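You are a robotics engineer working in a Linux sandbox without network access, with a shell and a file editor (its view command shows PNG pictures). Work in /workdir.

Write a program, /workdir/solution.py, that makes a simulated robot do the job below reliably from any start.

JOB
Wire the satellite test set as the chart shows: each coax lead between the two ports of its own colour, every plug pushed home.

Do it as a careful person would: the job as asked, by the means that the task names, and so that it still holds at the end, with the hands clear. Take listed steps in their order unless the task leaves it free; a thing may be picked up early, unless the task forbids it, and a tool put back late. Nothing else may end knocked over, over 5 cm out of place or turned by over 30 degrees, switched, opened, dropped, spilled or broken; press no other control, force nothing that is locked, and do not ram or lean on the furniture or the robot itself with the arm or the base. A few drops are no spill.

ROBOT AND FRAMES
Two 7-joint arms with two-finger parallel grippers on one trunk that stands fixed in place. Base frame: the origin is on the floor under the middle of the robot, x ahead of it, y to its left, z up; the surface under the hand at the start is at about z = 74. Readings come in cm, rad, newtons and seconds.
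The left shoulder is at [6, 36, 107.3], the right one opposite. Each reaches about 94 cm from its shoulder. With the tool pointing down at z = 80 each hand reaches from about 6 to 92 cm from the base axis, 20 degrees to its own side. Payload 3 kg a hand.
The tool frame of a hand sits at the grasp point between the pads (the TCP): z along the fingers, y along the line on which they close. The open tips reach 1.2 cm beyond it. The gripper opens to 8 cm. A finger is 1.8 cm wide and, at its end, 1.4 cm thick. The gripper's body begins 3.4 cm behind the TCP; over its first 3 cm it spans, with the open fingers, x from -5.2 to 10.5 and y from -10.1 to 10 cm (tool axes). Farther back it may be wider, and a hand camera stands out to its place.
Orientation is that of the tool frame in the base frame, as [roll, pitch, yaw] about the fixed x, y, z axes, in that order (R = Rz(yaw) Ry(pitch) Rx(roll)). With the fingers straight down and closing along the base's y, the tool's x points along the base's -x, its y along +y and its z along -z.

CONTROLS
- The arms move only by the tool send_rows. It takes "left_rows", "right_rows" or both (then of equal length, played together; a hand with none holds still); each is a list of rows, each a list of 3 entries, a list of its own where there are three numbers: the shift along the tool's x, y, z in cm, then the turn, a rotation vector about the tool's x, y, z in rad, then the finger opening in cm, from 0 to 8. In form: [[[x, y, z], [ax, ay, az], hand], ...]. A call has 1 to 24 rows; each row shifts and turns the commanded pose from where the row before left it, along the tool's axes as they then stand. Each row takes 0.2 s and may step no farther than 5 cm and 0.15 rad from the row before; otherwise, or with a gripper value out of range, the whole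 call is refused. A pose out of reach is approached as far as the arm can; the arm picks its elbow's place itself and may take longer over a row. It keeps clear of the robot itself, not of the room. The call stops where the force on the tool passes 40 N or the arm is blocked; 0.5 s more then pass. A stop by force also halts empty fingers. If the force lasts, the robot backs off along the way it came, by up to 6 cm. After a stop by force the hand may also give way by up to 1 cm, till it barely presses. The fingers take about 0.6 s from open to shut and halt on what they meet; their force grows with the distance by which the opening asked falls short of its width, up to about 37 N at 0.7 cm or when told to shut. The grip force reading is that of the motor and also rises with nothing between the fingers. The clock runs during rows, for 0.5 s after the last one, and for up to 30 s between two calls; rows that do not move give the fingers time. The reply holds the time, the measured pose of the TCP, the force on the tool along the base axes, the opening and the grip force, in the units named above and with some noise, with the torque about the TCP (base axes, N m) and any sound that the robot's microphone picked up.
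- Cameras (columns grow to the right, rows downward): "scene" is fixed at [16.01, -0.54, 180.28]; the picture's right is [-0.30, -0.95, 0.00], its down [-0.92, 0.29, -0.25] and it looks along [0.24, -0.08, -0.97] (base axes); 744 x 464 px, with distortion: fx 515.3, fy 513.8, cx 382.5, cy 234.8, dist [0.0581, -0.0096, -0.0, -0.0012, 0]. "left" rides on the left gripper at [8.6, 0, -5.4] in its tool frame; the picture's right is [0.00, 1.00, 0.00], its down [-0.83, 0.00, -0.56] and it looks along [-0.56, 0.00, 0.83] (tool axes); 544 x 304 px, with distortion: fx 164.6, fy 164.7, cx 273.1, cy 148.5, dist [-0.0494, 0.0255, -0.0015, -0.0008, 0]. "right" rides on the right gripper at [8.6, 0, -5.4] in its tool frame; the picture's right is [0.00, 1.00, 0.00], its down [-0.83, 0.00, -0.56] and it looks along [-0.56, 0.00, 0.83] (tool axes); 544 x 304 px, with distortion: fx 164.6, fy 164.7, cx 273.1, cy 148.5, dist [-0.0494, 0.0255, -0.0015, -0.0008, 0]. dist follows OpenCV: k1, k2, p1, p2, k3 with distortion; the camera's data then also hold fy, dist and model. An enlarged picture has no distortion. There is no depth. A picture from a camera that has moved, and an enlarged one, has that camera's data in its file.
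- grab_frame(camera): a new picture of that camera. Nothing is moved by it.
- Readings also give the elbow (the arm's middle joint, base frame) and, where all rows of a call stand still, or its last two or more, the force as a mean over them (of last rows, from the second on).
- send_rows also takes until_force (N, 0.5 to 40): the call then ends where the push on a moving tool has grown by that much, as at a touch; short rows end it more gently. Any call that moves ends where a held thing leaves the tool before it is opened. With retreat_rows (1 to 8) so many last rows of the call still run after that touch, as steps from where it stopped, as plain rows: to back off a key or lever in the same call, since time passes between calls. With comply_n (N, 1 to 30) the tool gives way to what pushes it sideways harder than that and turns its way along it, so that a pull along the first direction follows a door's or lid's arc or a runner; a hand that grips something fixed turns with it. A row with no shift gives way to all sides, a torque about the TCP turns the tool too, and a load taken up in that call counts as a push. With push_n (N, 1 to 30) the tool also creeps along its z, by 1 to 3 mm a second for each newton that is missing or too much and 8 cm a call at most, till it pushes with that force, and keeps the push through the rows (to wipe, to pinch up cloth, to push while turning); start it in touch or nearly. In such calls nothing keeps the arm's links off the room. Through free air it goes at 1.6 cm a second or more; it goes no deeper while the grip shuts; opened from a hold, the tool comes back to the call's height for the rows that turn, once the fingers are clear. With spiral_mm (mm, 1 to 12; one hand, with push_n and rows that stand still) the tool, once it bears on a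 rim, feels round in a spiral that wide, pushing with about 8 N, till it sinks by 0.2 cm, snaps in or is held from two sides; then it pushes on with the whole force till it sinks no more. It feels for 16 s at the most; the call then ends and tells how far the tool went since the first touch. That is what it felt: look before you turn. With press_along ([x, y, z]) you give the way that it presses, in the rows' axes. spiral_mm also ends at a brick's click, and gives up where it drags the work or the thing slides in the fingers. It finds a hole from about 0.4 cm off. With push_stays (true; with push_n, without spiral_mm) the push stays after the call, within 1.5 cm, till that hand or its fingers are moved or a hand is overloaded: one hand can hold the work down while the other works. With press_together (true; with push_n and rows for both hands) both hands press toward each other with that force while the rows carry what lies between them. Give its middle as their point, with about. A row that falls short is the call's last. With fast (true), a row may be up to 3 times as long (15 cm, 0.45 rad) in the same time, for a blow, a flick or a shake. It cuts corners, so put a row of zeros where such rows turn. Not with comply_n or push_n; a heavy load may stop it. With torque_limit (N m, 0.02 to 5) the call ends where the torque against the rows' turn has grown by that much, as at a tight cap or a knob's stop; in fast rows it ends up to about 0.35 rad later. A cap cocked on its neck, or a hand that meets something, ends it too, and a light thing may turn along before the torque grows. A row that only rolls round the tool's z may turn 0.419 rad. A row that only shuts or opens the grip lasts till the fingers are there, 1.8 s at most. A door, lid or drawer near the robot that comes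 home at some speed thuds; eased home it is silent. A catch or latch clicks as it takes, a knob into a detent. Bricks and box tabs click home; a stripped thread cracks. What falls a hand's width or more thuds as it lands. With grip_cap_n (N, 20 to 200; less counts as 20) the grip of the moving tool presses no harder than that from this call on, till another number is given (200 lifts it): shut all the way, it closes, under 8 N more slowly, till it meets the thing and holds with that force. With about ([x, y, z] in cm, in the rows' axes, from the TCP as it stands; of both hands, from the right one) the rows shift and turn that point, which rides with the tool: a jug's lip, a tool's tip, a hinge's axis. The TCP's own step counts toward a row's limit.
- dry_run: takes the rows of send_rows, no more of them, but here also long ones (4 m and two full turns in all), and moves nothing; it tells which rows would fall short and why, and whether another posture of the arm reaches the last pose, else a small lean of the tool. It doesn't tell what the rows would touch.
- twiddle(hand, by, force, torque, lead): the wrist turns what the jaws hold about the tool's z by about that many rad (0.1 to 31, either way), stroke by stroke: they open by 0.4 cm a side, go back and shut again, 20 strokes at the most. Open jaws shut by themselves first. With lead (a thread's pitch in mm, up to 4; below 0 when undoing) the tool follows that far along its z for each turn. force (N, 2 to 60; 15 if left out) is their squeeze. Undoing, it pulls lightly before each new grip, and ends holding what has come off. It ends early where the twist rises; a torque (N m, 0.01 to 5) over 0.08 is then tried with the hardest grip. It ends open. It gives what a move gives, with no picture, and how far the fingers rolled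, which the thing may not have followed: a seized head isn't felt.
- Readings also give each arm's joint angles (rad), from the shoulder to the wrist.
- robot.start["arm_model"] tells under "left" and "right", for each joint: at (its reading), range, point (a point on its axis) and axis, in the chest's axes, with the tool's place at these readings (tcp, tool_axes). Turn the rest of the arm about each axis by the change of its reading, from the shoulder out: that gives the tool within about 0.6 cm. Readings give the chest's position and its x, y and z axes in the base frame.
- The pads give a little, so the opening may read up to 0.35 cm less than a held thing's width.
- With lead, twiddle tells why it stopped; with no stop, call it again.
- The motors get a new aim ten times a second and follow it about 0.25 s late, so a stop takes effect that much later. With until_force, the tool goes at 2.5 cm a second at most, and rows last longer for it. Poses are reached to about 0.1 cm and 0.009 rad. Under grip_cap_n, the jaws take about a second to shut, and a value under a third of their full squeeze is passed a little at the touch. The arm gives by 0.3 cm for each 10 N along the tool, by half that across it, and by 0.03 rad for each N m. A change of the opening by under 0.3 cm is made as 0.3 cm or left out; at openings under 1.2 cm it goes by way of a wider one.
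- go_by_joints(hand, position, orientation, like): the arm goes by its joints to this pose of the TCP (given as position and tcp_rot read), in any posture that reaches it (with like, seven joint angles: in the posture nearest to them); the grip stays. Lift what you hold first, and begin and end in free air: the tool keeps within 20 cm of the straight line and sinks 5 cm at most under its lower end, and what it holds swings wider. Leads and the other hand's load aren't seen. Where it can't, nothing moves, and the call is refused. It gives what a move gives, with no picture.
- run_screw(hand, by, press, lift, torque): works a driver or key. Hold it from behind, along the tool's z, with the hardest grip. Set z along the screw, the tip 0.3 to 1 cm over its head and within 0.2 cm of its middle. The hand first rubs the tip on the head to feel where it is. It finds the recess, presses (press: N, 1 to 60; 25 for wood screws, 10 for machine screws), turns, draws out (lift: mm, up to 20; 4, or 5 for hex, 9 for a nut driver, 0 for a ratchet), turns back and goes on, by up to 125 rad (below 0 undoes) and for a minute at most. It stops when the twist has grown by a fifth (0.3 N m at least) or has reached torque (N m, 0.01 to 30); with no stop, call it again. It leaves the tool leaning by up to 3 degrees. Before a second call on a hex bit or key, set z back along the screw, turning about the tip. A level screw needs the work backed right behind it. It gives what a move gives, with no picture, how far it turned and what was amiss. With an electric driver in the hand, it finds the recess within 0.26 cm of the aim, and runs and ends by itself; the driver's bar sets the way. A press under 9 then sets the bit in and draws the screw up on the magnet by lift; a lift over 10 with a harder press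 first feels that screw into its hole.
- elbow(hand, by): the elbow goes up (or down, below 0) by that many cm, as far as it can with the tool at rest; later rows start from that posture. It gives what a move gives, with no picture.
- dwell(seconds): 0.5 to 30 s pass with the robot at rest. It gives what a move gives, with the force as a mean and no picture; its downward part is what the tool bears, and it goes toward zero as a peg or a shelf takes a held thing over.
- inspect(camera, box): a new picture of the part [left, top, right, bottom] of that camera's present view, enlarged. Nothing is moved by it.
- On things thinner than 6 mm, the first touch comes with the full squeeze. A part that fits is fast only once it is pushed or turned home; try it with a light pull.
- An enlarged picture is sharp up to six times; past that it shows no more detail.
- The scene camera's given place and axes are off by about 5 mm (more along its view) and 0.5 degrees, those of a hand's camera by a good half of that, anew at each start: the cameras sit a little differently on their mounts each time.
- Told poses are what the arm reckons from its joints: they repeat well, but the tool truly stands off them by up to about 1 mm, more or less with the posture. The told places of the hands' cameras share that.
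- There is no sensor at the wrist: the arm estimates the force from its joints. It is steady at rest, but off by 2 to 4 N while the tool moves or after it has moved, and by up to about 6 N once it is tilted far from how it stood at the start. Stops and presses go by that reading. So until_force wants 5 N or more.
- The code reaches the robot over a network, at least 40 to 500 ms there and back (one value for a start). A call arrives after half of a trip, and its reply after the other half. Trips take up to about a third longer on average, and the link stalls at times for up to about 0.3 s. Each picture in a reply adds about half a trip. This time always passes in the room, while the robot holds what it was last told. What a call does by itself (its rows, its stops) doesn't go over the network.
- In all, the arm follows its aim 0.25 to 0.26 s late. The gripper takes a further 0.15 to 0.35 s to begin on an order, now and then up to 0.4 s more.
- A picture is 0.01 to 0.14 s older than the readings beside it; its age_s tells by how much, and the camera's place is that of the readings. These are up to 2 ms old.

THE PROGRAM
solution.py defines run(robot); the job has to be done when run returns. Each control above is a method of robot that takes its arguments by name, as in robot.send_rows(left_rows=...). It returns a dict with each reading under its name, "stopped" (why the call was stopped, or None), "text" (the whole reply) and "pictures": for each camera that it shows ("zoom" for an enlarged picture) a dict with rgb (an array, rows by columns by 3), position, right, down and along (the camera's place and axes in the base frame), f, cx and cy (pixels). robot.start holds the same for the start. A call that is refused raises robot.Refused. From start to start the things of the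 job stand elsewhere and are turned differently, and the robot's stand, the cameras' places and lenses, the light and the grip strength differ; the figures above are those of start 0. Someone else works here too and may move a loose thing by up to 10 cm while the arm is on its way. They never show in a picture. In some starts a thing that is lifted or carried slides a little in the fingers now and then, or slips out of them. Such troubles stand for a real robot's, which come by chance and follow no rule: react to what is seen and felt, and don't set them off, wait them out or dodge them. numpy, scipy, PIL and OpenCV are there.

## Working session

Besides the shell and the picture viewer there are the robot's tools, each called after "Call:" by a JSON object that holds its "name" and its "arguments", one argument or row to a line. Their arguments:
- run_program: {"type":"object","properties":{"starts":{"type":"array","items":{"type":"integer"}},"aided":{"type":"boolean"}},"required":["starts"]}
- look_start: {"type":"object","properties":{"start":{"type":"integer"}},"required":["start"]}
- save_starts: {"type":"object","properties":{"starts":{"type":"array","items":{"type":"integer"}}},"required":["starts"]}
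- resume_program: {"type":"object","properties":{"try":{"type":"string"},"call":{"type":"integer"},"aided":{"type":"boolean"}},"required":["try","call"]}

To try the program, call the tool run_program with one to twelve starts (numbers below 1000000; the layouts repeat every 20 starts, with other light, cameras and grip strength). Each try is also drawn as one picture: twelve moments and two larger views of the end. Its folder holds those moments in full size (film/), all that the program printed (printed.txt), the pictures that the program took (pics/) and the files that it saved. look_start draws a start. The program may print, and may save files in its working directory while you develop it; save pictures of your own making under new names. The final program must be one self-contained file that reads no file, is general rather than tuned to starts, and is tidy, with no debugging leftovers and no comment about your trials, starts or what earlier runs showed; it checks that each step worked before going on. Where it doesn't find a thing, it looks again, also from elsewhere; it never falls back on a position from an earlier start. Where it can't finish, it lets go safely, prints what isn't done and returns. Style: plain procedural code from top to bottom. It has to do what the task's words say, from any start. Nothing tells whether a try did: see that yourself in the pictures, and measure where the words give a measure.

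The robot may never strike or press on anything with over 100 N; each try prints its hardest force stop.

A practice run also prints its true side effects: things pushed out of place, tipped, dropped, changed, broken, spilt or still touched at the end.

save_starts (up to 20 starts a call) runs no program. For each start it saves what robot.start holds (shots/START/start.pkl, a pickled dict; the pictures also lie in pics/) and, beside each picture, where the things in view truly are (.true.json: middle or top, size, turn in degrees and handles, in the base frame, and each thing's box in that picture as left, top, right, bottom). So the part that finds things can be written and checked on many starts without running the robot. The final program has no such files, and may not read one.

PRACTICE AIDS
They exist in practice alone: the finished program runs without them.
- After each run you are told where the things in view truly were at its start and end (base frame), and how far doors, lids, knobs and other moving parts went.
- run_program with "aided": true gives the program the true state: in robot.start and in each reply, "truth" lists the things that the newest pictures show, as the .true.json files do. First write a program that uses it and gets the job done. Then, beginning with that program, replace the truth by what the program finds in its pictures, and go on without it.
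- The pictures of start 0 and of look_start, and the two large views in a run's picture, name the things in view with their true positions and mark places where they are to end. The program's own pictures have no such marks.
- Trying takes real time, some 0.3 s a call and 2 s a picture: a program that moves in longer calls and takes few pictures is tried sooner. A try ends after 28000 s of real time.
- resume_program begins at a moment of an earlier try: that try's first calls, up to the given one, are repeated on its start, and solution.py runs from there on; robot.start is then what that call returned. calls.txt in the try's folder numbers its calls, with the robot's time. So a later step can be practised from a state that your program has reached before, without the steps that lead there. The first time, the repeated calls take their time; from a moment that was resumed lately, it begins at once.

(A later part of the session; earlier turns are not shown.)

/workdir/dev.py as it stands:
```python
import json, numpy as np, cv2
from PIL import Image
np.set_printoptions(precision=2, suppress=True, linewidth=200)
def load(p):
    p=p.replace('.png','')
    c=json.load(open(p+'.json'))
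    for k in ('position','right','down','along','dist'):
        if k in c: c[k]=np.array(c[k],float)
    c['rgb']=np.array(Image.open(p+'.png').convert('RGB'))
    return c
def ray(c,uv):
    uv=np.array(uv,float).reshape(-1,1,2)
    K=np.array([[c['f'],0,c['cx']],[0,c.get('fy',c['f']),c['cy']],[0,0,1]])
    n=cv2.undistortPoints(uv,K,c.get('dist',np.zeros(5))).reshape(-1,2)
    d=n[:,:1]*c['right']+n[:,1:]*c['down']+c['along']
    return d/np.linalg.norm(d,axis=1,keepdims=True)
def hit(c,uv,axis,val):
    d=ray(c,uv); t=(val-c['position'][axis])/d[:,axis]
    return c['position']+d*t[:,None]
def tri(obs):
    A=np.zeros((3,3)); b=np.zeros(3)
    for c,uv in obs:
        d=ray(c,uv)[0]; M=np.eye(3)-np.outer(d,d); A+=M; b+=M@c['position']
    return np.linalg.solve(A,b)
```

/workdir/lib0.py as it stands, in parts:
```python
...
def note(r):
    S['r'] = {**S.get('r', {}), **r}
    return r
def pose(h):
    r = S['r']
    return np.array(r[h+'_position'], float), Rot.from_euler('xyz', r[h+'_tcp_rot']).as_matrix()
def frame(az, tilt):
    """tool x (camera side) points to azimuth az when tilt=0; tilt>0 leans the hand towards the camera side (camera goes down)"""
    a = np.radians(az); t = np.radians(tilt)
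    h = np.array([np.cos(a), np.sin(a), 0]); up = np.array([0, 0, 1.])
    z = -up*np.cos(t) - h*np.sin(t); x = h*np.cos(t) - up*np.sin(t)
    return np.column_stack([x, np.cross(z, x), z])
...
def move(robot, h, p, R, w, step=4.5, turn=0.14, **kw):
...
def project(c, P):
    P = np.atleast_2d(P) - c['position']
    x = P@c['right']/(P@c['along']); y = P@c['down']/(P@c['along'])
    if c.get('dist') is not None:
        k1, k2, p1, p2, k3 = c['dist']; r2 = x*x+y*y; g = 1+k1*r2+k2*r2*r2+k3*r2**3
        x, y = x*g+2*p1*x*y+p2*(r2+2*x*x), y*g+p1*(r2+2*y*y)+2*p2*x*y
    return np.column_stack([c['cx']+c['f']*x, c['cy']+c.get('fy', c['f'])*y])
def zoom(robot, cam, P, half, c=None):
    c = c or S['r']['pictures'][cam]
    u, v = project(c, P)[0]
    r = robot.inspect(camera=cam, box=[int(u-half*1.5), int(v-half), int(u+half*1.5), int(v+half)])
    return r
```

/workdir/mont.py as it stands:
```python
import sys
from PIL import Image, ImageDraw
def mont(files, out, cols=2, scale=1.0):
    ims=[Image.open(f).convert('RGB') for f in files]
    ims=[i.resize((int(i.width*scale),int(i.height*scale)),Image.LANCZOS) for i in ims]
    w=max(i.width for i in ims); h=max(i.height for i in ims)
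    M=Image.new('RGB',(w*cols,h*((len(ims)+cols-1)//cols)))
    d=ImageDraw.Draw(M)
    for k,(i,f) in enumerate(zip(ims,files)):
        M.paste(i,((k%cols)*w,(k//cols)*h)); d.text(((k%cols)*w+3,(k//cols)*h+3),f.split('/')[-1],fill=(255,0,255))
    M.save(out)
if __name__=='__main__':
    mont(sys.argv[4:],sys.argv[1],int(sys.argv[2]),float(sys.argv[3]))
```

View /workdir/v/a.png

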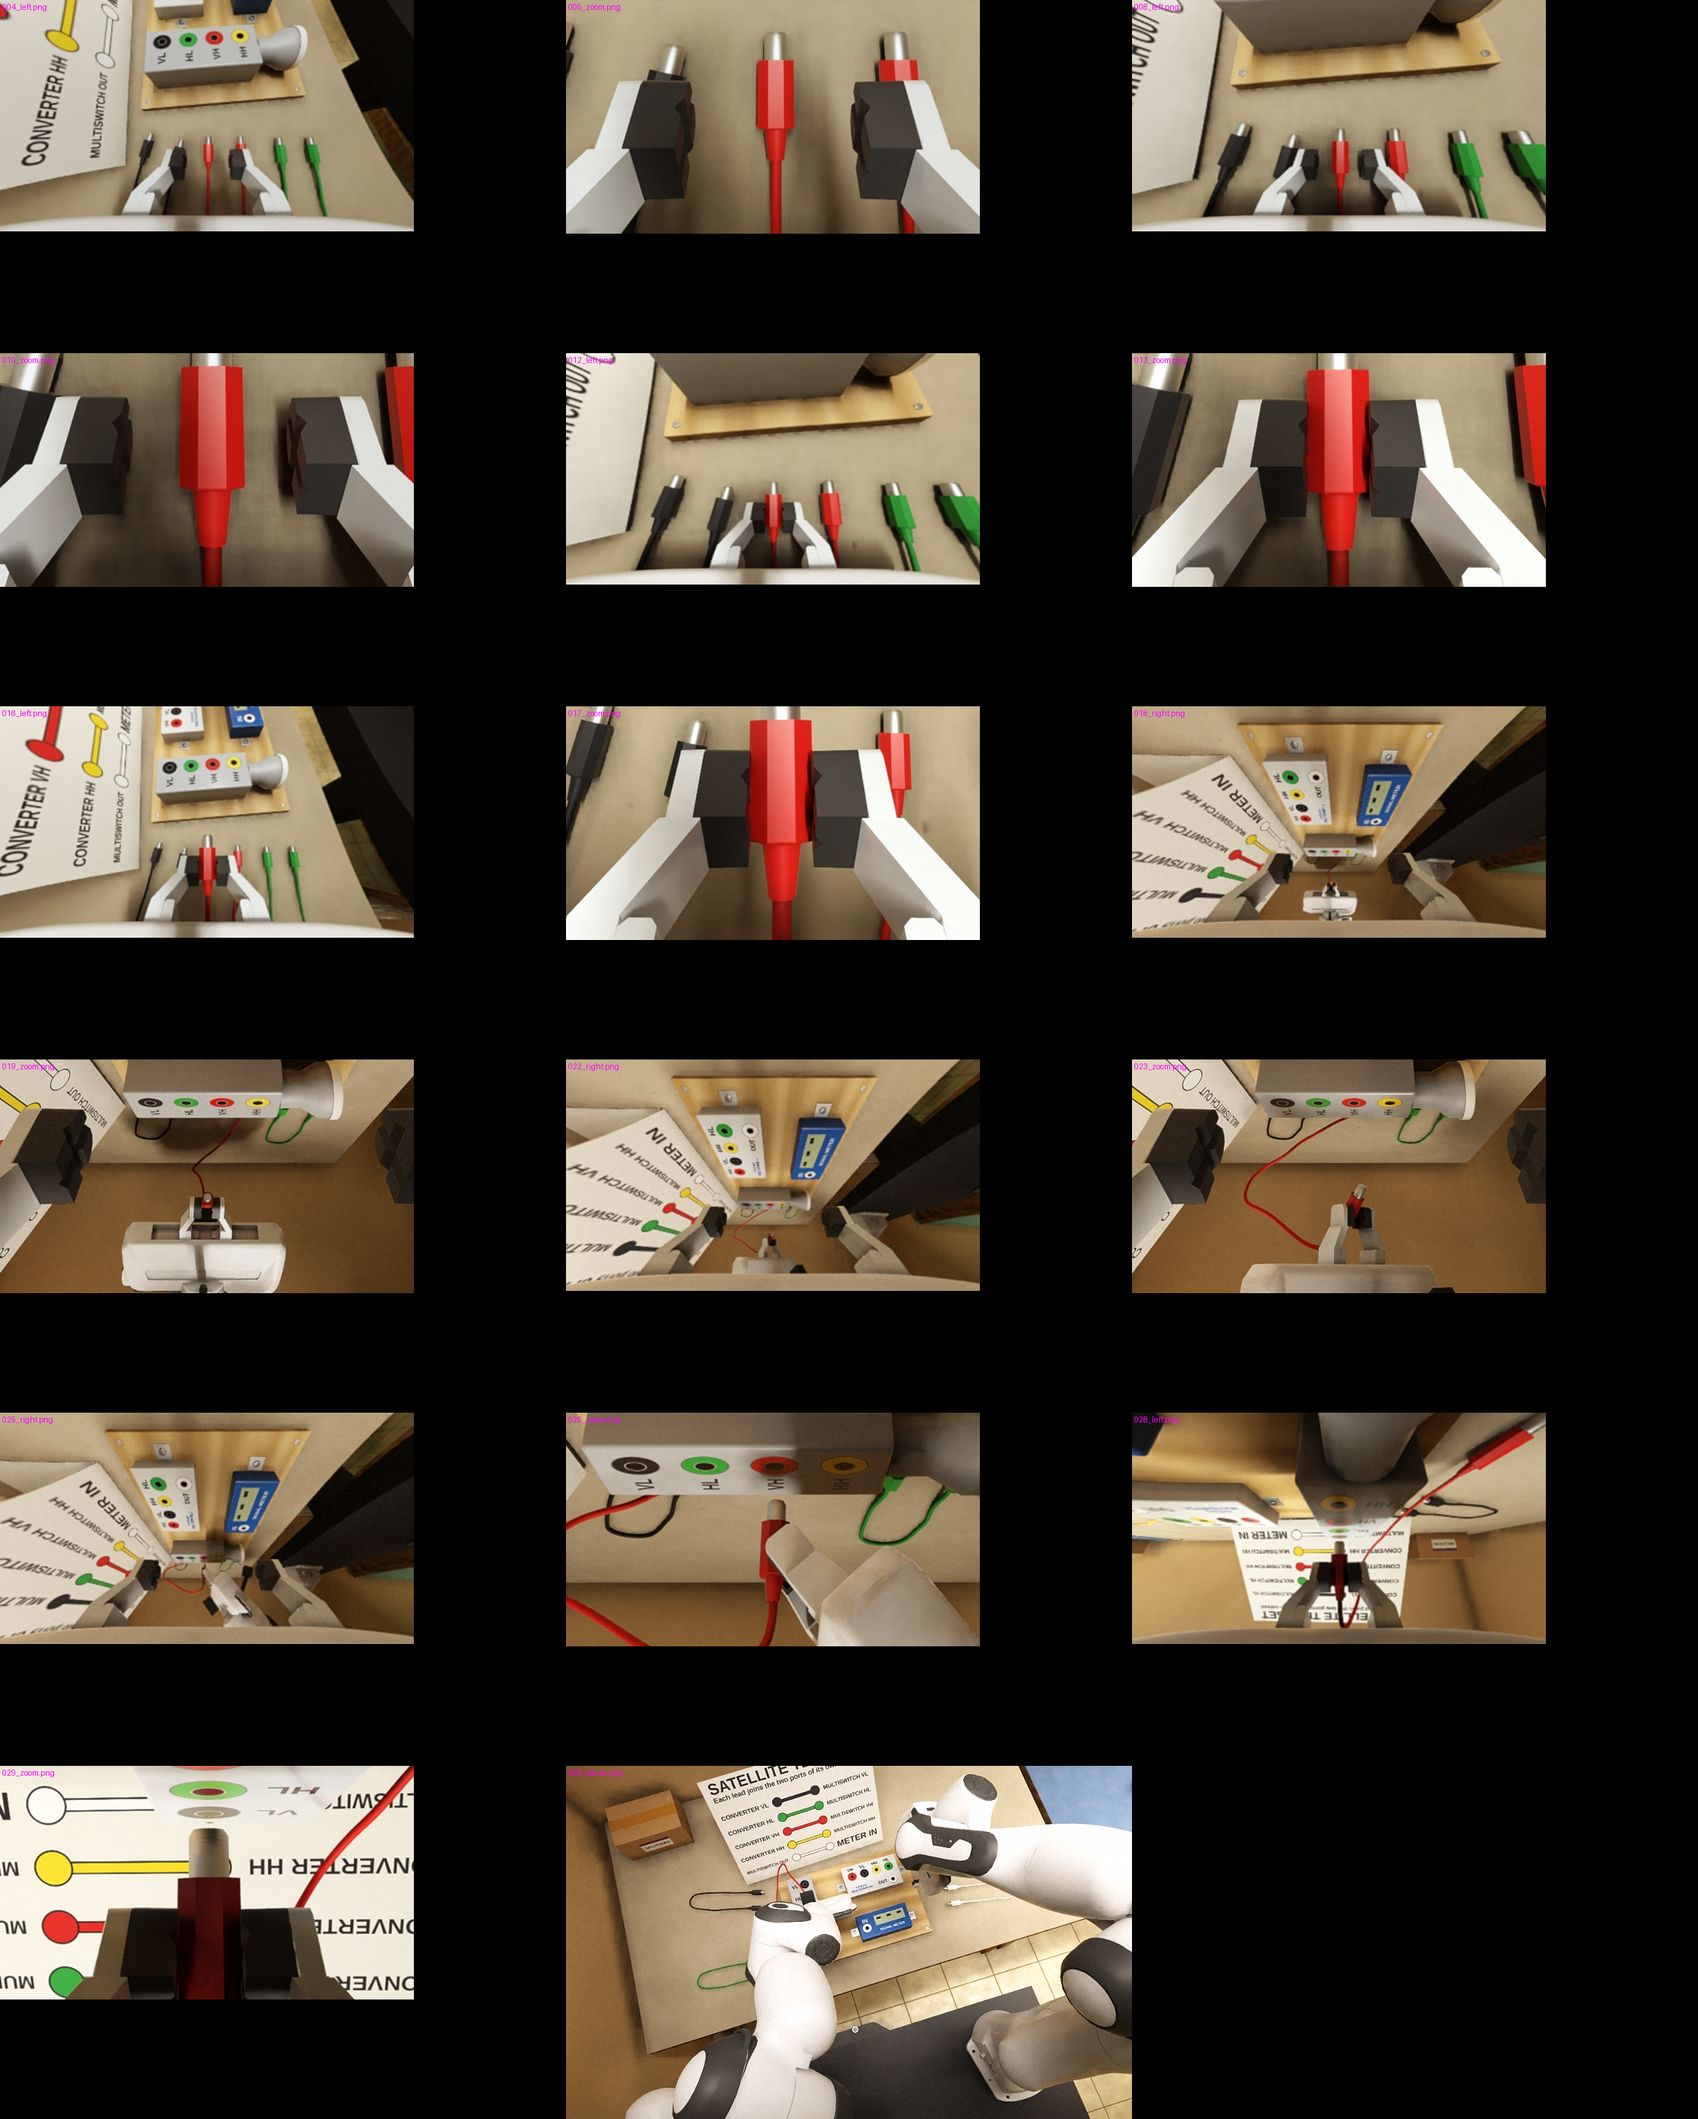

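View /workdir/runs/005_start0/film.png

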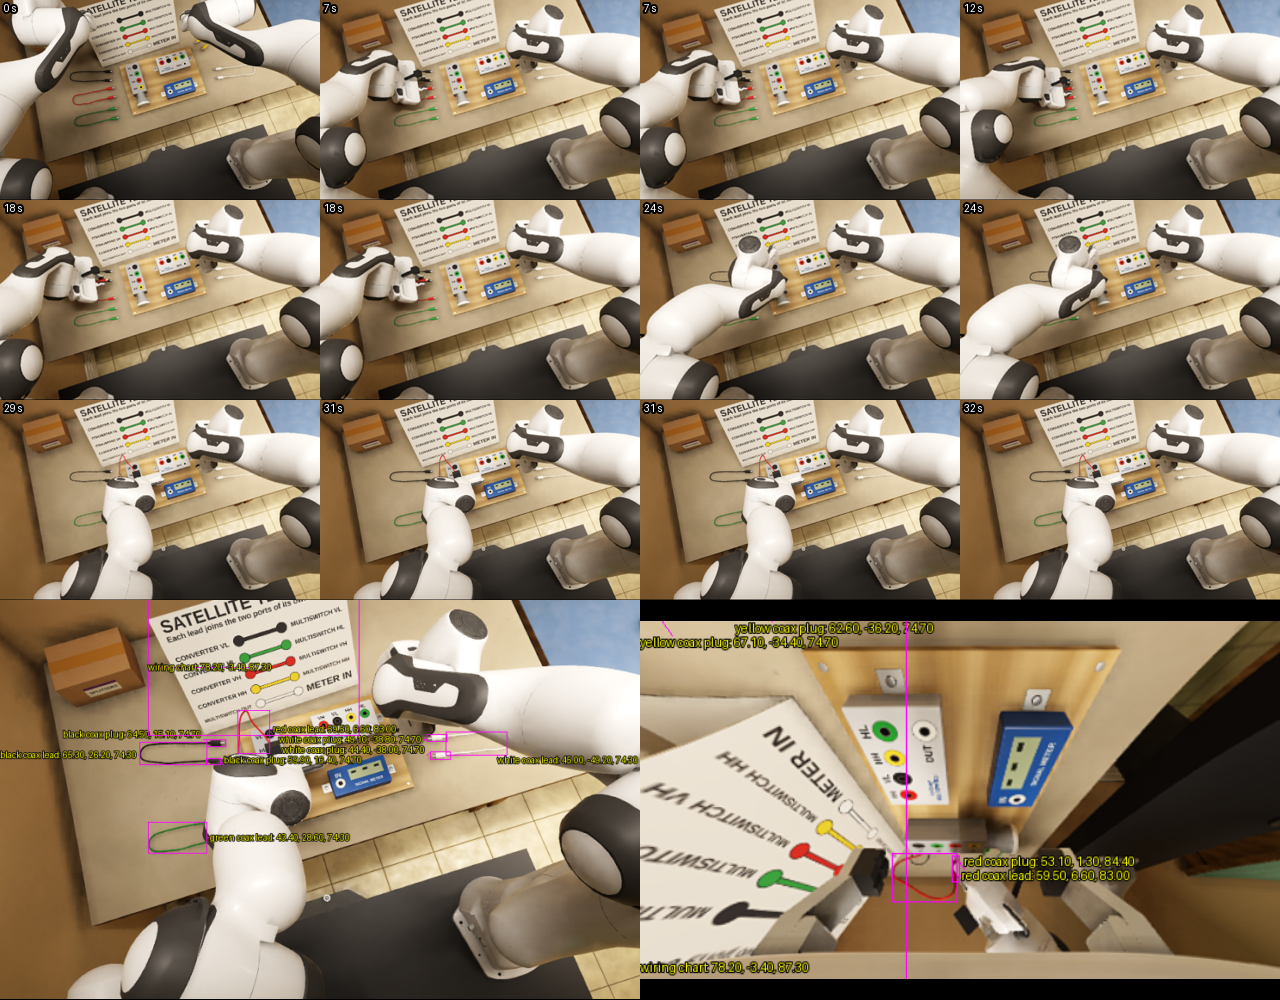

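```bash
cd /workdir; cat > ex1.py <<'EOF'
def snap(robot, cam, P, half):
    c = robot.grab_frame(camera=cam)['pictures'][cam]
    zoom(robot, cam, P, half, c)
def run(robot):
    note(robot.dwell(seconds=0.5))
    port = np.array([53.15, 1.3, 80.2])
    p, R = pose('left')
    r = move(robot, 'left', p-[0,0,1.4], R, 0)
    c = robot.grab_frame(camera='right')['pictures']['right']
    for i in range(12):
        p, _ = pose('left')
        r = note(robot.send_rows(left_rows=[[(R.T@[0,0,-0.2]).tolist(),[0,0,0],0]]))
        print(i, r['left_position'], r['left_wrist_force'], r['left_ft_torque'], r['stopped'], [l for l in r['text'].split('\n') if 'sound' in l or 'click' in l], set(r)-set(robot.start))
        if i in (3, 6, 9, 11): zoom(robot, 'right', port+[0,0,2], 26, c)
        if r['left_wrist_force'][2] > 30: break
    zoom(robot, 'right', port+[0,0,2], 26, c)
    r = note(robot.send_rows(left_rows=[[[0,0,0],[0,0,0],2.2]]*3))
    p, _ = pose('left')
    r = move(robot, 'left', p-R[:,2]*8, R, 2.2)
    r = move(robot, 'left', [45, 15, 100], frame(180, 0), 2.2)
    r = move(robot, 'right', [55, -15, 90], frame(270, 0), 8)
    snap(robot, 'right', port+[3,3,4], 60)
    snap(robot, 'left', [55, 10, 78], 60)
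EOF
cat lib0.py ex1.py > solution.py; tail -3 runs/005_start0/calls.txt
```

```text
23 30.0 s grab_frame
24 30.7 s inspect
25 31.5 s grab_frame
```

Call:
{"name": "resume_program", "arguments": {
  "try": "005_start0",
  "call": 25
}}

```text
start 0: the program crashed; ended at 66 s after 26 calls; force stops 6, the hardest at 40 N; side effects: none; picture: runs/006_start0/film.png
truly, at the start (base frame, cm): black coax lead middle [65.3, 26.2, 74.3]; black coax plug middle [59.9, 16.4, 74.7], turned -17.0 degrees; black coax plug middle [64.5, 15.1, 74.7], turned -17.0 degrees; green coax lead middle [43.4, 28.6, 74.3]; green coax plug middle [40.0, 18.0, 74.7], turned -5.0 degrees; green coax plug middle [44.8, 17.6, 74.7], turned -5.0 degrees; red coax lead middle [54.0, 27.5, 74.3]; red coax plug middle [50.6, 16.8, 74.7], turned -5.0 degrees; red coax plug middle [55.4, 16.4, 74.7], turned -5.0 degrees; yellow coax lead middle [69.0, -45.4, 74.3]; yellow coax plug middle [62.6, -36.2, 74.7], turned 22.0 degrees; yellow coax plug middle [67.1, -34.4, 74.7], turned 22.0 degrees; white coax lead middle [45.0, -49.2, 74.3]; white coax plug middle [44.4, -38.0, 74.7], turned -9.0 degrees; white coax plug middle [49.1, -38.8, 74.7], turned -9.0 degrees; wiring chart middle [78.2, -3.4, 87.3], turned -87.0 degrees
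truly, at the end (base frame, cm): black coax lead middle [65.3, 26.2, 74.3]; black coax plug middle [59.9, 16.4, 74.7], turned -17.0 degrees; black coax plug middle [64.5, 15.1, 74.7], turned -17.0 degrees; green coax lead middle [43.4, 28.6, 74.3]; green coax plug middle [40.0, 18.0, 74.7], turned -5.0 degrees; green coax plug middle [44.8, 17.6, 74.7], turned -5.0 degrees; red coax lead middle [60.3, 7.5, 77.9]; red coax plug middle [50.8, 14.7, 74.7], turned 61.0 degrees; red coax plug middle [52.4, 0.5, 80.9], turned 161.0 degrees; yellow coax lead middle [69.0, -45.4, 74.3]; yellow coax plug middle [62.6, -36.2, 74.7], turned 22.0 degrees; yellow coax plug middle [67.1, -34.4, 74.7], turned 22.0 degrees; white coax lead middle [45.0, -49.2, 74.3]; white coax plug middle [44.4, -38.0, 74.7], turned -9.0 degrees; white coax plug middle [49.1, -38.8, 74.7], turned -9.0 degrees; wiring chart middle [78.2, -3.4, 87.3], turned -87.0 degrees
gs are from after the stop); the commanded pose is now the measured one [] {"left joints allow a turn about the tool's z of", 'stops so far', 'stopped in row 1 (left hand)'}
8 [52.31, 1.62, 83.13] [0.0, -2.3, -1.0] [0.58, -0.02, -0.02] stopped in row 1 (left hand): the force on the tool passed its limit at 40 N (the readings are from after the stop); the commanded pose is now the measured one [] {"left joints allow a turn about the tool's z of", 'stops so far', 'stopped in row 1 (left hand)'}
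9 [52.31, 1.6, 83.11] [10.2, -4.1, 5.3] [0.22, 0.79, 0.22] None [] {"left joints allow a turn about the tool's z of", 'stops so far'}
10 [52.33, 1.75, 83.04] [2.8, -0.3, 4.1] [0.24, 0.12, 0.12] None [] {"left joints allow a turn about the tool's z of", 'stops so far'}
11 [52.35, 1.84, 82.95] [0.8, -1.4, 2.2] [0.36, -0.06, 0.15] stopped in row 1 (left hand): the force on the tool passed its limit at 40 N (the readings are from after the stop); the commanded pose is now the measured one [] {"left joints allow a turn about the tool's z of", 'stops so far', 'stopped in row 1 (left hand)'}
left at [47.26  1.81 89.04] err [ 0.06  0.05 -0.07] 0.006 F [3.6, -0.8, -0.3] w 2.22 None q [1.929, 0.578, -1.253, 2.473, -0.906, -0.044, 1.784]
left at [45.24 12.63 98.25] err [ 0.24 -2.37 -1.75] 0.123 F [2.2, 0.6, -0.7] w 2.22 stopped in row 5 (left hand): the arm was blocked (forearm on something outside); the commanded pose is now the measured one q [1.649, -0.387, -1.1, 2.525, -0.611, 0.792, 0.99]
right at [ 54.94 -15.09  90.03] err [-0.06 -0.09  0.03] 0.007 F [-0.8, -0.4, 1.4] w 7.99 None q [0.424, 0.215, -0.019, 2.279, 0.002, 0.653, -1.171]
Traceback (most recent call last):
  File "solution.py", line 68, in run
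    snap(robot, 'right', port+[3,3,4], 60)
    ~~~~^^^^^^^^^^^^^^^^^^^^^^^^^^^^^^^^^^
  File "solution.py", line 49, in snap
    zoom(robot, cam, P, half, c)
    ~~~~^^^^^^^^^^^^^^^^^^^^^^^^
  File "solution.py", line 45, in zoom
    r = robot.inspect(camera=cam, box=[int(u-half*1.5), int(v-half), int(u+half*1.5), int(v+half)])
Refused: 317 is not a number from 0 to 304
```

```bash
cd /workdir; head -9 runs/006_start0/printed.txt | cut -c1-200; ls runs/006_start0/pics/*.png | wc -l;  python3 mont.py v/a.png 3 0.9 $(ls runs/006_start0/pics/*zoom.png | tail -5) $(ls runs/006_start0/pics/*right.png | tail -1)
```

```text
left at [52.23  1.38 83.76] err [0.03 0.01 0.03] 0.002 F [1.6, 0.6, 0.6] w 1.29 None q [1.625, 0.768, -1.054, 2.253, -1.147, -0.138, 2.065]
0 [52.07, 1.38, 83.56] [1.6, -0.6, -1.1] [0.33, -0.11, 0.08] None [] {"left joints allow a turn about the tool's z of"}
1 [52.29, 1.4, 83.5] [0.4, -0.6, 0.0] [0.18, -0.22, 0.12] stopped in row 1 (left hand): the force on the tool passed its limit at 40 N (the readings are from after the stop); the commanded pose is now
2 [52.28, 1.4, 83.41] [7.4, -2.8, -0.3] [0.62, 0.35, 0.38] None [] {"left joints allow a turn about the tool's z of", 'stops so far'}
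3 [52.32, 1.46, 83.33] [1.0, 0.5, -0.4] [0.11, -0.04, 0.01] stopped in row 1 (left hand): the force on the tool passed its limit at 40 N (the readings are from after the stop); the commanded pose is n
4 [52.17, 1.28, 83.29] [-1.3, -2.5, -3.3] [0.43, -0.21, 0.1] None [] {"left joints allow a turn about the tool's z of", 'stops so far'}
5 [52.35, 1.47, 83.25] [9.0, -6.6, -2.6] [0.79, 0.17, 0.29] stopped in row 1 (left hand): the force on the tool passed its limit at 40 N (the readings are from after the stop); the commanded pose is n
6 [52.27, 1.52, 83.27] [2.2, 0.0, 5.6] [0.15, 0.26, 0.01] None [] {"left joints allow a turn about the tool's z of", 'stops so far'}
7 [52.29, 1.71, 83.12] [6.3, 0.3, 13.6] [0.31, 1.08, 0.04] stopped in row 1 (left hand): the force on the tool passed its limit at 40 N (the readings are from after the stop); the commanded pose is no
8
```

View /workdir/v/a.png

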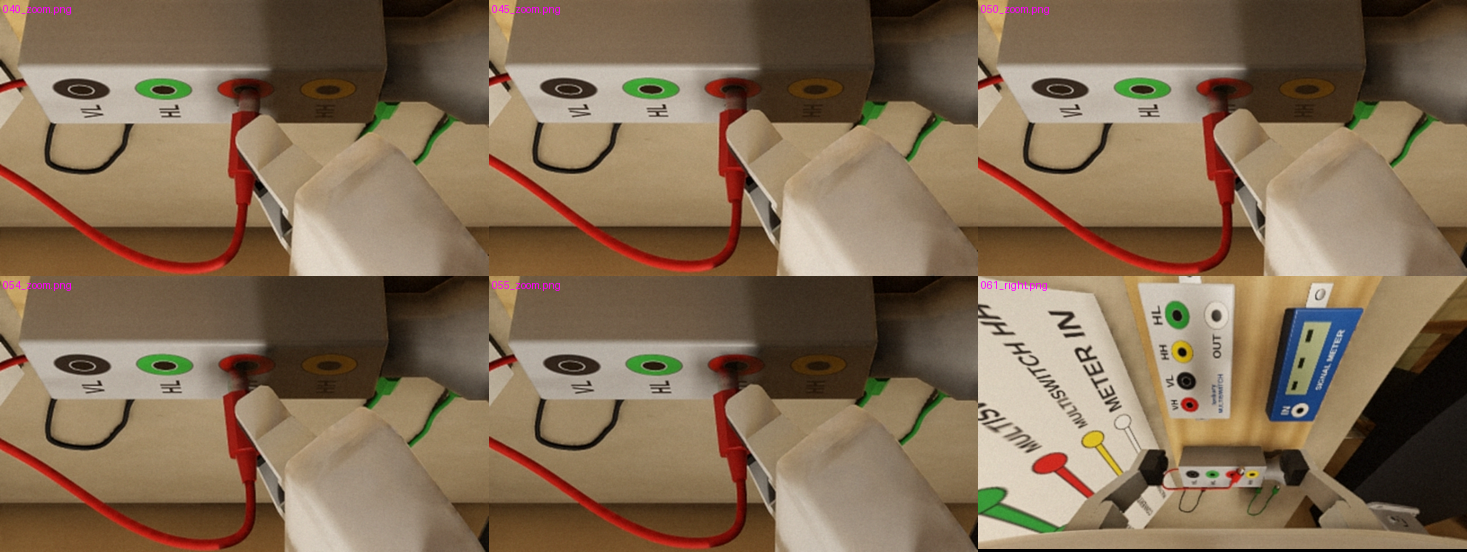

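```bash
cd /workdir; cat >> dev.py <<'EOF'
from lib0 import project
def top(c, z, x0, x1, y0, y1, s):
    xs=np.arange(x1,x0,-1/s); ys=np.arange(y1,y0,-1/s)
    X,Y=np.meshgrid(xs,ys,indexing='ij')
    P=np.stack([X,Y,np.full_like(X,z)],-1).reshape(-1,3)
    uv=project(c,P); uv[((P-c['position'])@c['along'])<1]=-100
    uv=uv.reshape(X.shape+(2,)).astype(np.float32)
    return cv2.remap(c['rgb'],uv[...,0],uv[...,1],cv2.INTER_LINEAR)
def grid(im,x0,x1,y0,y1,s,step=10):
    im=im.copy()
    for x in range(int(np.ceil(x0/step))*step,int(x1)+1,step):
        v=int((x1-x)*s); im[v:v+1,::3]=(0,255,255); cv2.putText(im,str(x),(0,v),0,0.35,(0,255,255))
    for y in range(int(np.ceil(y0/step))*step,int(y1)+1,step):
        u=int((y1-y)*s); im[::3,u:u+1]=(0,255,255); cv2.putText(im,str(y),(u,10),0,0.35,(0,255,255))
    return im
EOF
python3 -c "
from dev import *
ims=[]
for s in [0,5,6,7,12,4,13,16,17,18,2,11]:
    c=load(f'shots/{s}/pics/000_scene'); b=(10,115,-70,90,3.2)
    im=grid(top(c,74,*b),*b); cv2.putText(im,str(s),(30,30),0,0.8,(255,0,255),2); ims.append(im)
Image.fromarray(np.vstack([np.hstack(ims[i:i+3]) for i in range(0,12,3)])).save('v/a.png')
"
```

```text
(no output)
```

View /workdir/v/a.png

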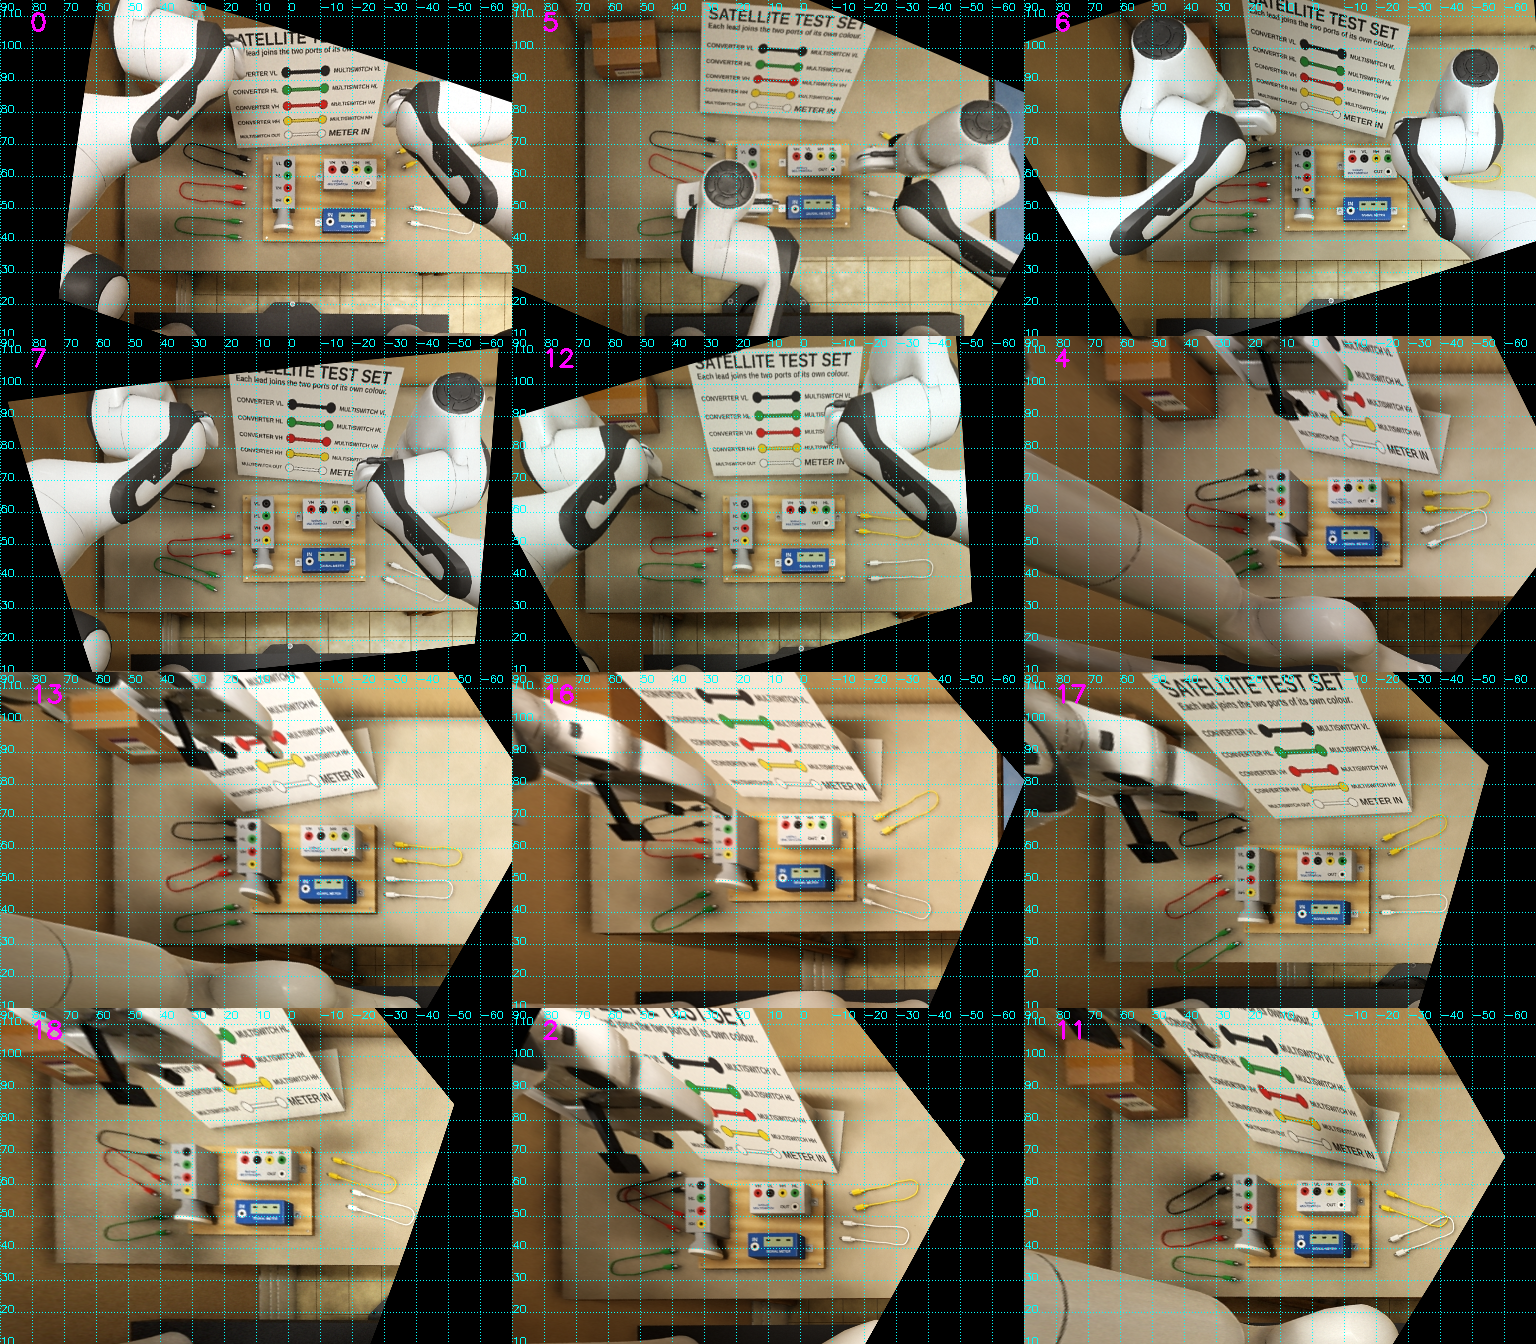

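```bash
cd /workdir; python3 -c "
from dev import *
ims=[]
L=lambda n:load('runs/004_start0/pics/'+n)
for n,z in [('018_left',80.18),('018_left',77.7),('025_left',78.1),('018_left',75.2)]:
    c=L(n); b=(36,70,-32,12,16)
    im=grid(top(c,z,*b),*b,step=2); ims.append(im)
Image.fromarray(np.vstack([np.hstack(ims[i:i+2]) for i in range(0,4,2)])).save('v/a.png')
c=load('runs/005_start0/pics/023_zoom'); print(c['position'])
# horn from the side
for uv in [(1025,1150),(1030,1090)]:
    pass
im=top
c=load('runs/005_start0/pics/019_zoom')
xs=np.arange(36,66,1/24); zs=np.arange(86,72,-1/24); X,Z=np.meshgrid(xs,zs)
P=np.stack([X,np.full_like(X,2.2),Z],-1).reshape(-1,3); uv=project(c,P).reshape(X.shape+(2,)).astype(np.float32)
im=cv2.remap(c['rgb'],uv[...,0],uv[...,1],1)
for x in range(36,66,2): im[::3,(x-36)*24]=(0,255,255); cv2.putText(im,str(x),((x-36)*24,10),0,0.35,(0,255,255))
for z in range(74,86,2): im[(86-z)*24,::3]=(0,255,255); cv2.putText(im,str(z),(0,(86-z)*24),0,0.35,(0,255,255))
Image.fromarray(im).save('v/b.png')
"
```

```text
[ 51.94 -34.89  94.24]
```

View /workdir/v/a.png

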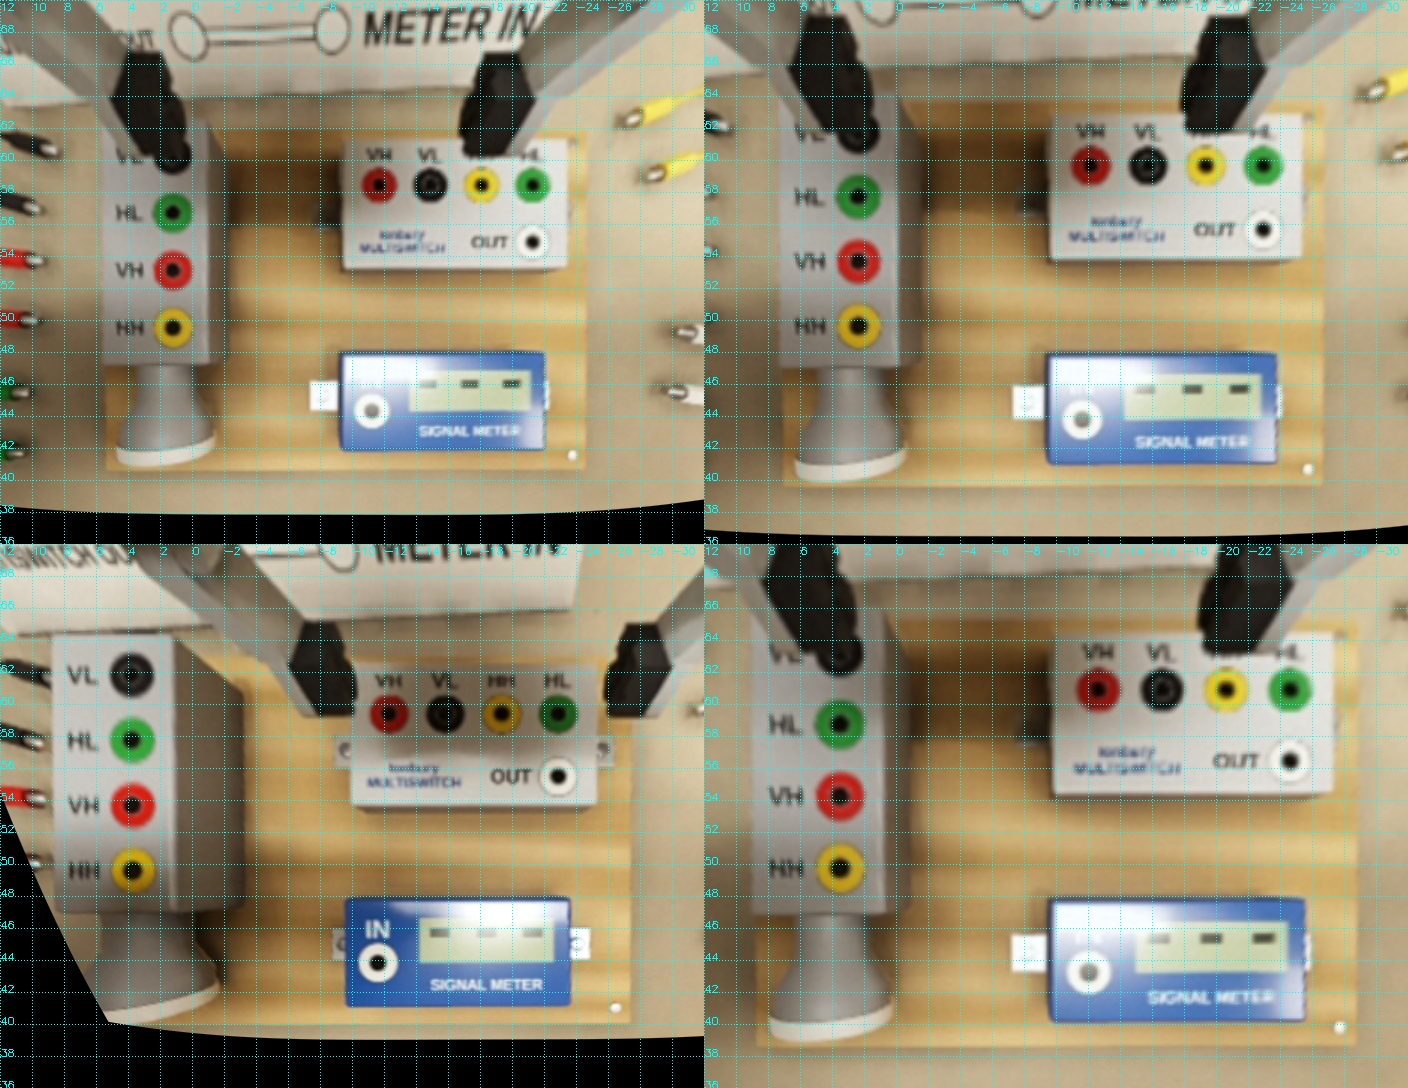

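```bash
cd /workdir; cat > arm.py <<'EOF'
UPPER, ELBOW_OFF, FORE, WRIST_OFF, TOOL_LEN = 31.6, 8.25, 38.4, 8.8, 20.7
SHOULDER = np.array([6.0, -36.0, 107.3])
LIM = np.array([[-2.86234, 2.86234], [-1.72788, 1.72788], [-2.86234, 2.86234], [0.10472, 3.03687], [-2.86234, 2.86234], [-0.57596, 3.12414], [-3.64774, 2.07694]])
def dot(a, b):
    return (a*b).sum(-1)
def turned(a, b, t):
    c, s = np.cos(t)[..., None], np.sin(t)[..., None]
    return c*a+s*b, c*b-s*a
def mirror(hand):
    return np.array([1., -1., 1.]) if hand == 'left' else np.ones(3)
def chain(hand, q):
    q = np.atleast_2d(q); n = len(q)
    ex, ey, ez = [np.tile(e, (n, 1)) for e in np.eye(3)]
    n1, a2 = turned(ex, ey, q[:, 0])
    a3, n2 = turned(ez, n1, q[:, 1])
    n3, a4 = turned(n2, a2, q[:, 2])
    a5, n5 = turned(a3, n3, q[:, 3])
    m5, a6 = turned(n5, a4, q[:, 4])
    z, x6 = turned(a5, m5, q[:, 5])
    x, y = turned(x6, a6, q[:, 6])
    top = SHOULDER+UPPER*a3; E = top+ELBOW_OFF*n3; root = E-ELBOW_OFF*n5; W = root+FORE*a5
    Q = W-WRIST_OFF*x6; p = Q+TOOL_LEN*z
    m = mirror(hand)
    R = np.stack([x*m, y*m*m[1], z*m], -1)
    balls = np.stack([top, (top+SHOULDER)/2, E+4*a4, E-4*a4, root, root+12*a5, root+24*a5+3*a6, W-8*a5+6*a6, W+7.5*a6, W, Q-2*z, Q+6*z], 1)*m
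    return p*m, R, balls
BALL_R = np.array([7.5, 7.5, 7.5, 7.5, 7.0, 7.0, 6.5, 6.0, 6.0, 6.0, 6.0, 5.5])
def postures(hand, p, R, n=120):
    m = mirror(hand)
    p = p*m; x, y, z = R[:, 0]*m, R[:, 1]*m*m[1], R[:, 2]*m
    q7 = np.linspace(LIM[6, 0], LIM[6, 1], n)
    x6, a6 = turned(x, y, -q7)
    D = p-TOOL_LEN*z+WRIST_OFF*x6-SHOULDER
    l1, l2 = np.hypot(UPPER, ELBOW_OFF), np.hypot(FORE, ELBOW_OFF)
    out = []
    with np.errstate(invalid='ignore'):
        q4 = np.arctan(ELBOW_OFF/UPPER)+np.arctan(ELBOW_OFF/FORE)+np.arccos((dot(D, D)-l1**2-l2**2)/(2*l1*l2))
        A = UPPER*np.cos(q4)+ELBOW_OFF*np.sin(q4)+FORE
        B = ELBOW_OFF*np.cos(q4)-UPPER*np.sin(q4)-ELBOW_OFF
        dz, dx = D@z, dot(D, x6)
        for side in (1, -1):
            q6 = np.arctan2(-dx, dz)+side*np.arccos(A/np.hypot(dx, dz))
            q6 = (q6+1) % (2*np.pi)-1
            a5, m5 = turned(z, x6, -q6)
            n5 = (D-A[:, None]*a5)/B[:, None]
            a4 = np.cross(a5, n5)
            a3, n3 = turned(a5, n5, -q4)
            q5 = np.arctan2(dot(m5, a4), dot(m5, n5))
            for lean in (1, -1):
                q1 = np.arctan2(lean*a3[:, 1], lean*a3[:, 0])
                a2 = np.column_stack([-np.sin(q1), np.cos(q1), 0*q1])
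                q3 = np.arctan2(-dot(a2, n3), dot(a2, a4))
                out.append(np.column_stack([q1, lean*np.arccos(a3[:, 2]), q3, q4, q5, q6, q7]))
        q = np.vstack(out)
        return q[((q > LIM[:, 0]) & (q < LIM[:, 1])).all(1)]
def joint_cost(q):
    room = np.minimum(q-LIM[:, 0], LIM[:, 1]-q)
    return (np.maximum(0, 0.45-room)**2).sum(1)*20+0.1*(q[:, 2]**2+q[:, 4]**2)+0.5*np.maximum(0, 0.8-q[:, 3])**2*10
EOF
cat > t1.py <<'EOF'
exec(open('lib0.py').read()); exec(open('arm.py').read())
print(chain('left',np.array([1.609, 0.689, -1.035, 2.265, -1.162, -0.086, 2.028]))[:2], frame(180,40))
print(chain('right',np.array([0.229, 0.023, -0.056, 2.494, 0.586, 0.648, -1.873]))[:2], frame(270,20))
def best(h,p,az,t,wall):
    q=postures(h,np.array(p,float),frame(az,t),240)
    if not len(q): return None
    P,R,B=chain(h,q)
    assert np.abs(P-p).max()<1e-3 and np.abs(R-frame(az,t)).max()<1e-3
    c=joint_cost(q)+np.maximum(0,(B[:,:,1]+BALL_R).max(1)-wall+3)**2*0.2+np.maximum(0,82-(B[:,:,2]-BALL_R).min(1))**2*0.2
    i=c.argmin(); return c[i],q[i]
for name,h,p,t in [('Cblack','left',[60.4,1.3,82],40),('Cyel','left',[49.6,1.3,82],40),('Cyel','right',[49.6,1.3,82],40),('Mgreen','left',[59.7,-23,80],40),('Mred','left',[59.7,-12,80],40),('Mgreen','right',[59.7,-23,80],40),('Mred','right',[59.7,-12,80],40),('OUT','right',[55.7,-23,80],40),('IN','right',[44,-11.5,80],40),('IN','left',[44,-11.5,80],40),('pickL','left',[42,18,75.5],-50),('pickL','left',[62,18,75.5],-50),('pickR','right',[45,-37,75.5],-50),('pickR','right',[62,-37,75.5],-50),('pickL','right',[52,15,75.5],-50)]:
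    print(name,h,'   az',*[f'{a:4d}' for a in range(0,360,20)])
    for dx,dy in [(-6,0),(6,0),(-6,26),(6,26)]:
        r=[best(h,np.array(p)+[dx,dy,0],az,t,52+dy) for az in range(0,360,20)]
        print(f'      {dx:3d} {dy:3d}     ',*['   -' if x is None else f'{min(x[0],99):4.1f}' for x in r])
EOF
python3 t1.py
```

```text
(array([[52.21,  1.28, 85.21]]), array([[[-0.77,  0.  ,  0.64],
        [ 0.  ,  1.  ,  0.  ],
        [-0.64,  0.  , -0.77]]])) [[-0.77  0.    0.64]
 [ 0.    1.   -0.  ]
 [-0.64  0.   -0.77]]
(array([[ 51.95, -24.91,  92.01]]), array([[[-0.  , -1.  ,  0.  ],
        [-0.94,  0.  ,  0.34],
        [-0.34,  0.  , -0.94]]])) [[-0.   -1.    0.  ]
 [-0.94  0.    0.34]
 [-0.34  0.   -0.94]]
Cblack left    az    0   20   40   60   80  100  120  140  160  180  200  220  240  260  280  300  320  340Traceback (most recent call last):
  File "/workdir/t1.py", line 14, in <module>
    r=[best(h,np.array(p)+[dx,dy,0],az,t,52+dy) for az in range(0,360,20)]
       ~~~~^^^^^^^^^^^^^^^^^^^^^^^^^^^^^^^^^^^^
  File "/workdir/t1.py", line 8, in best
    assert np.abs(P-p).max()<1e-3 and np.abs(R-frame(az,t)).max()<1e-3
           ^^^^^^^^^^^^^^^^^^^^^^^^^^^^^^^^^^^^^^^^^^^^^^^^^^^^^^^^^^^
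AssertionError
```

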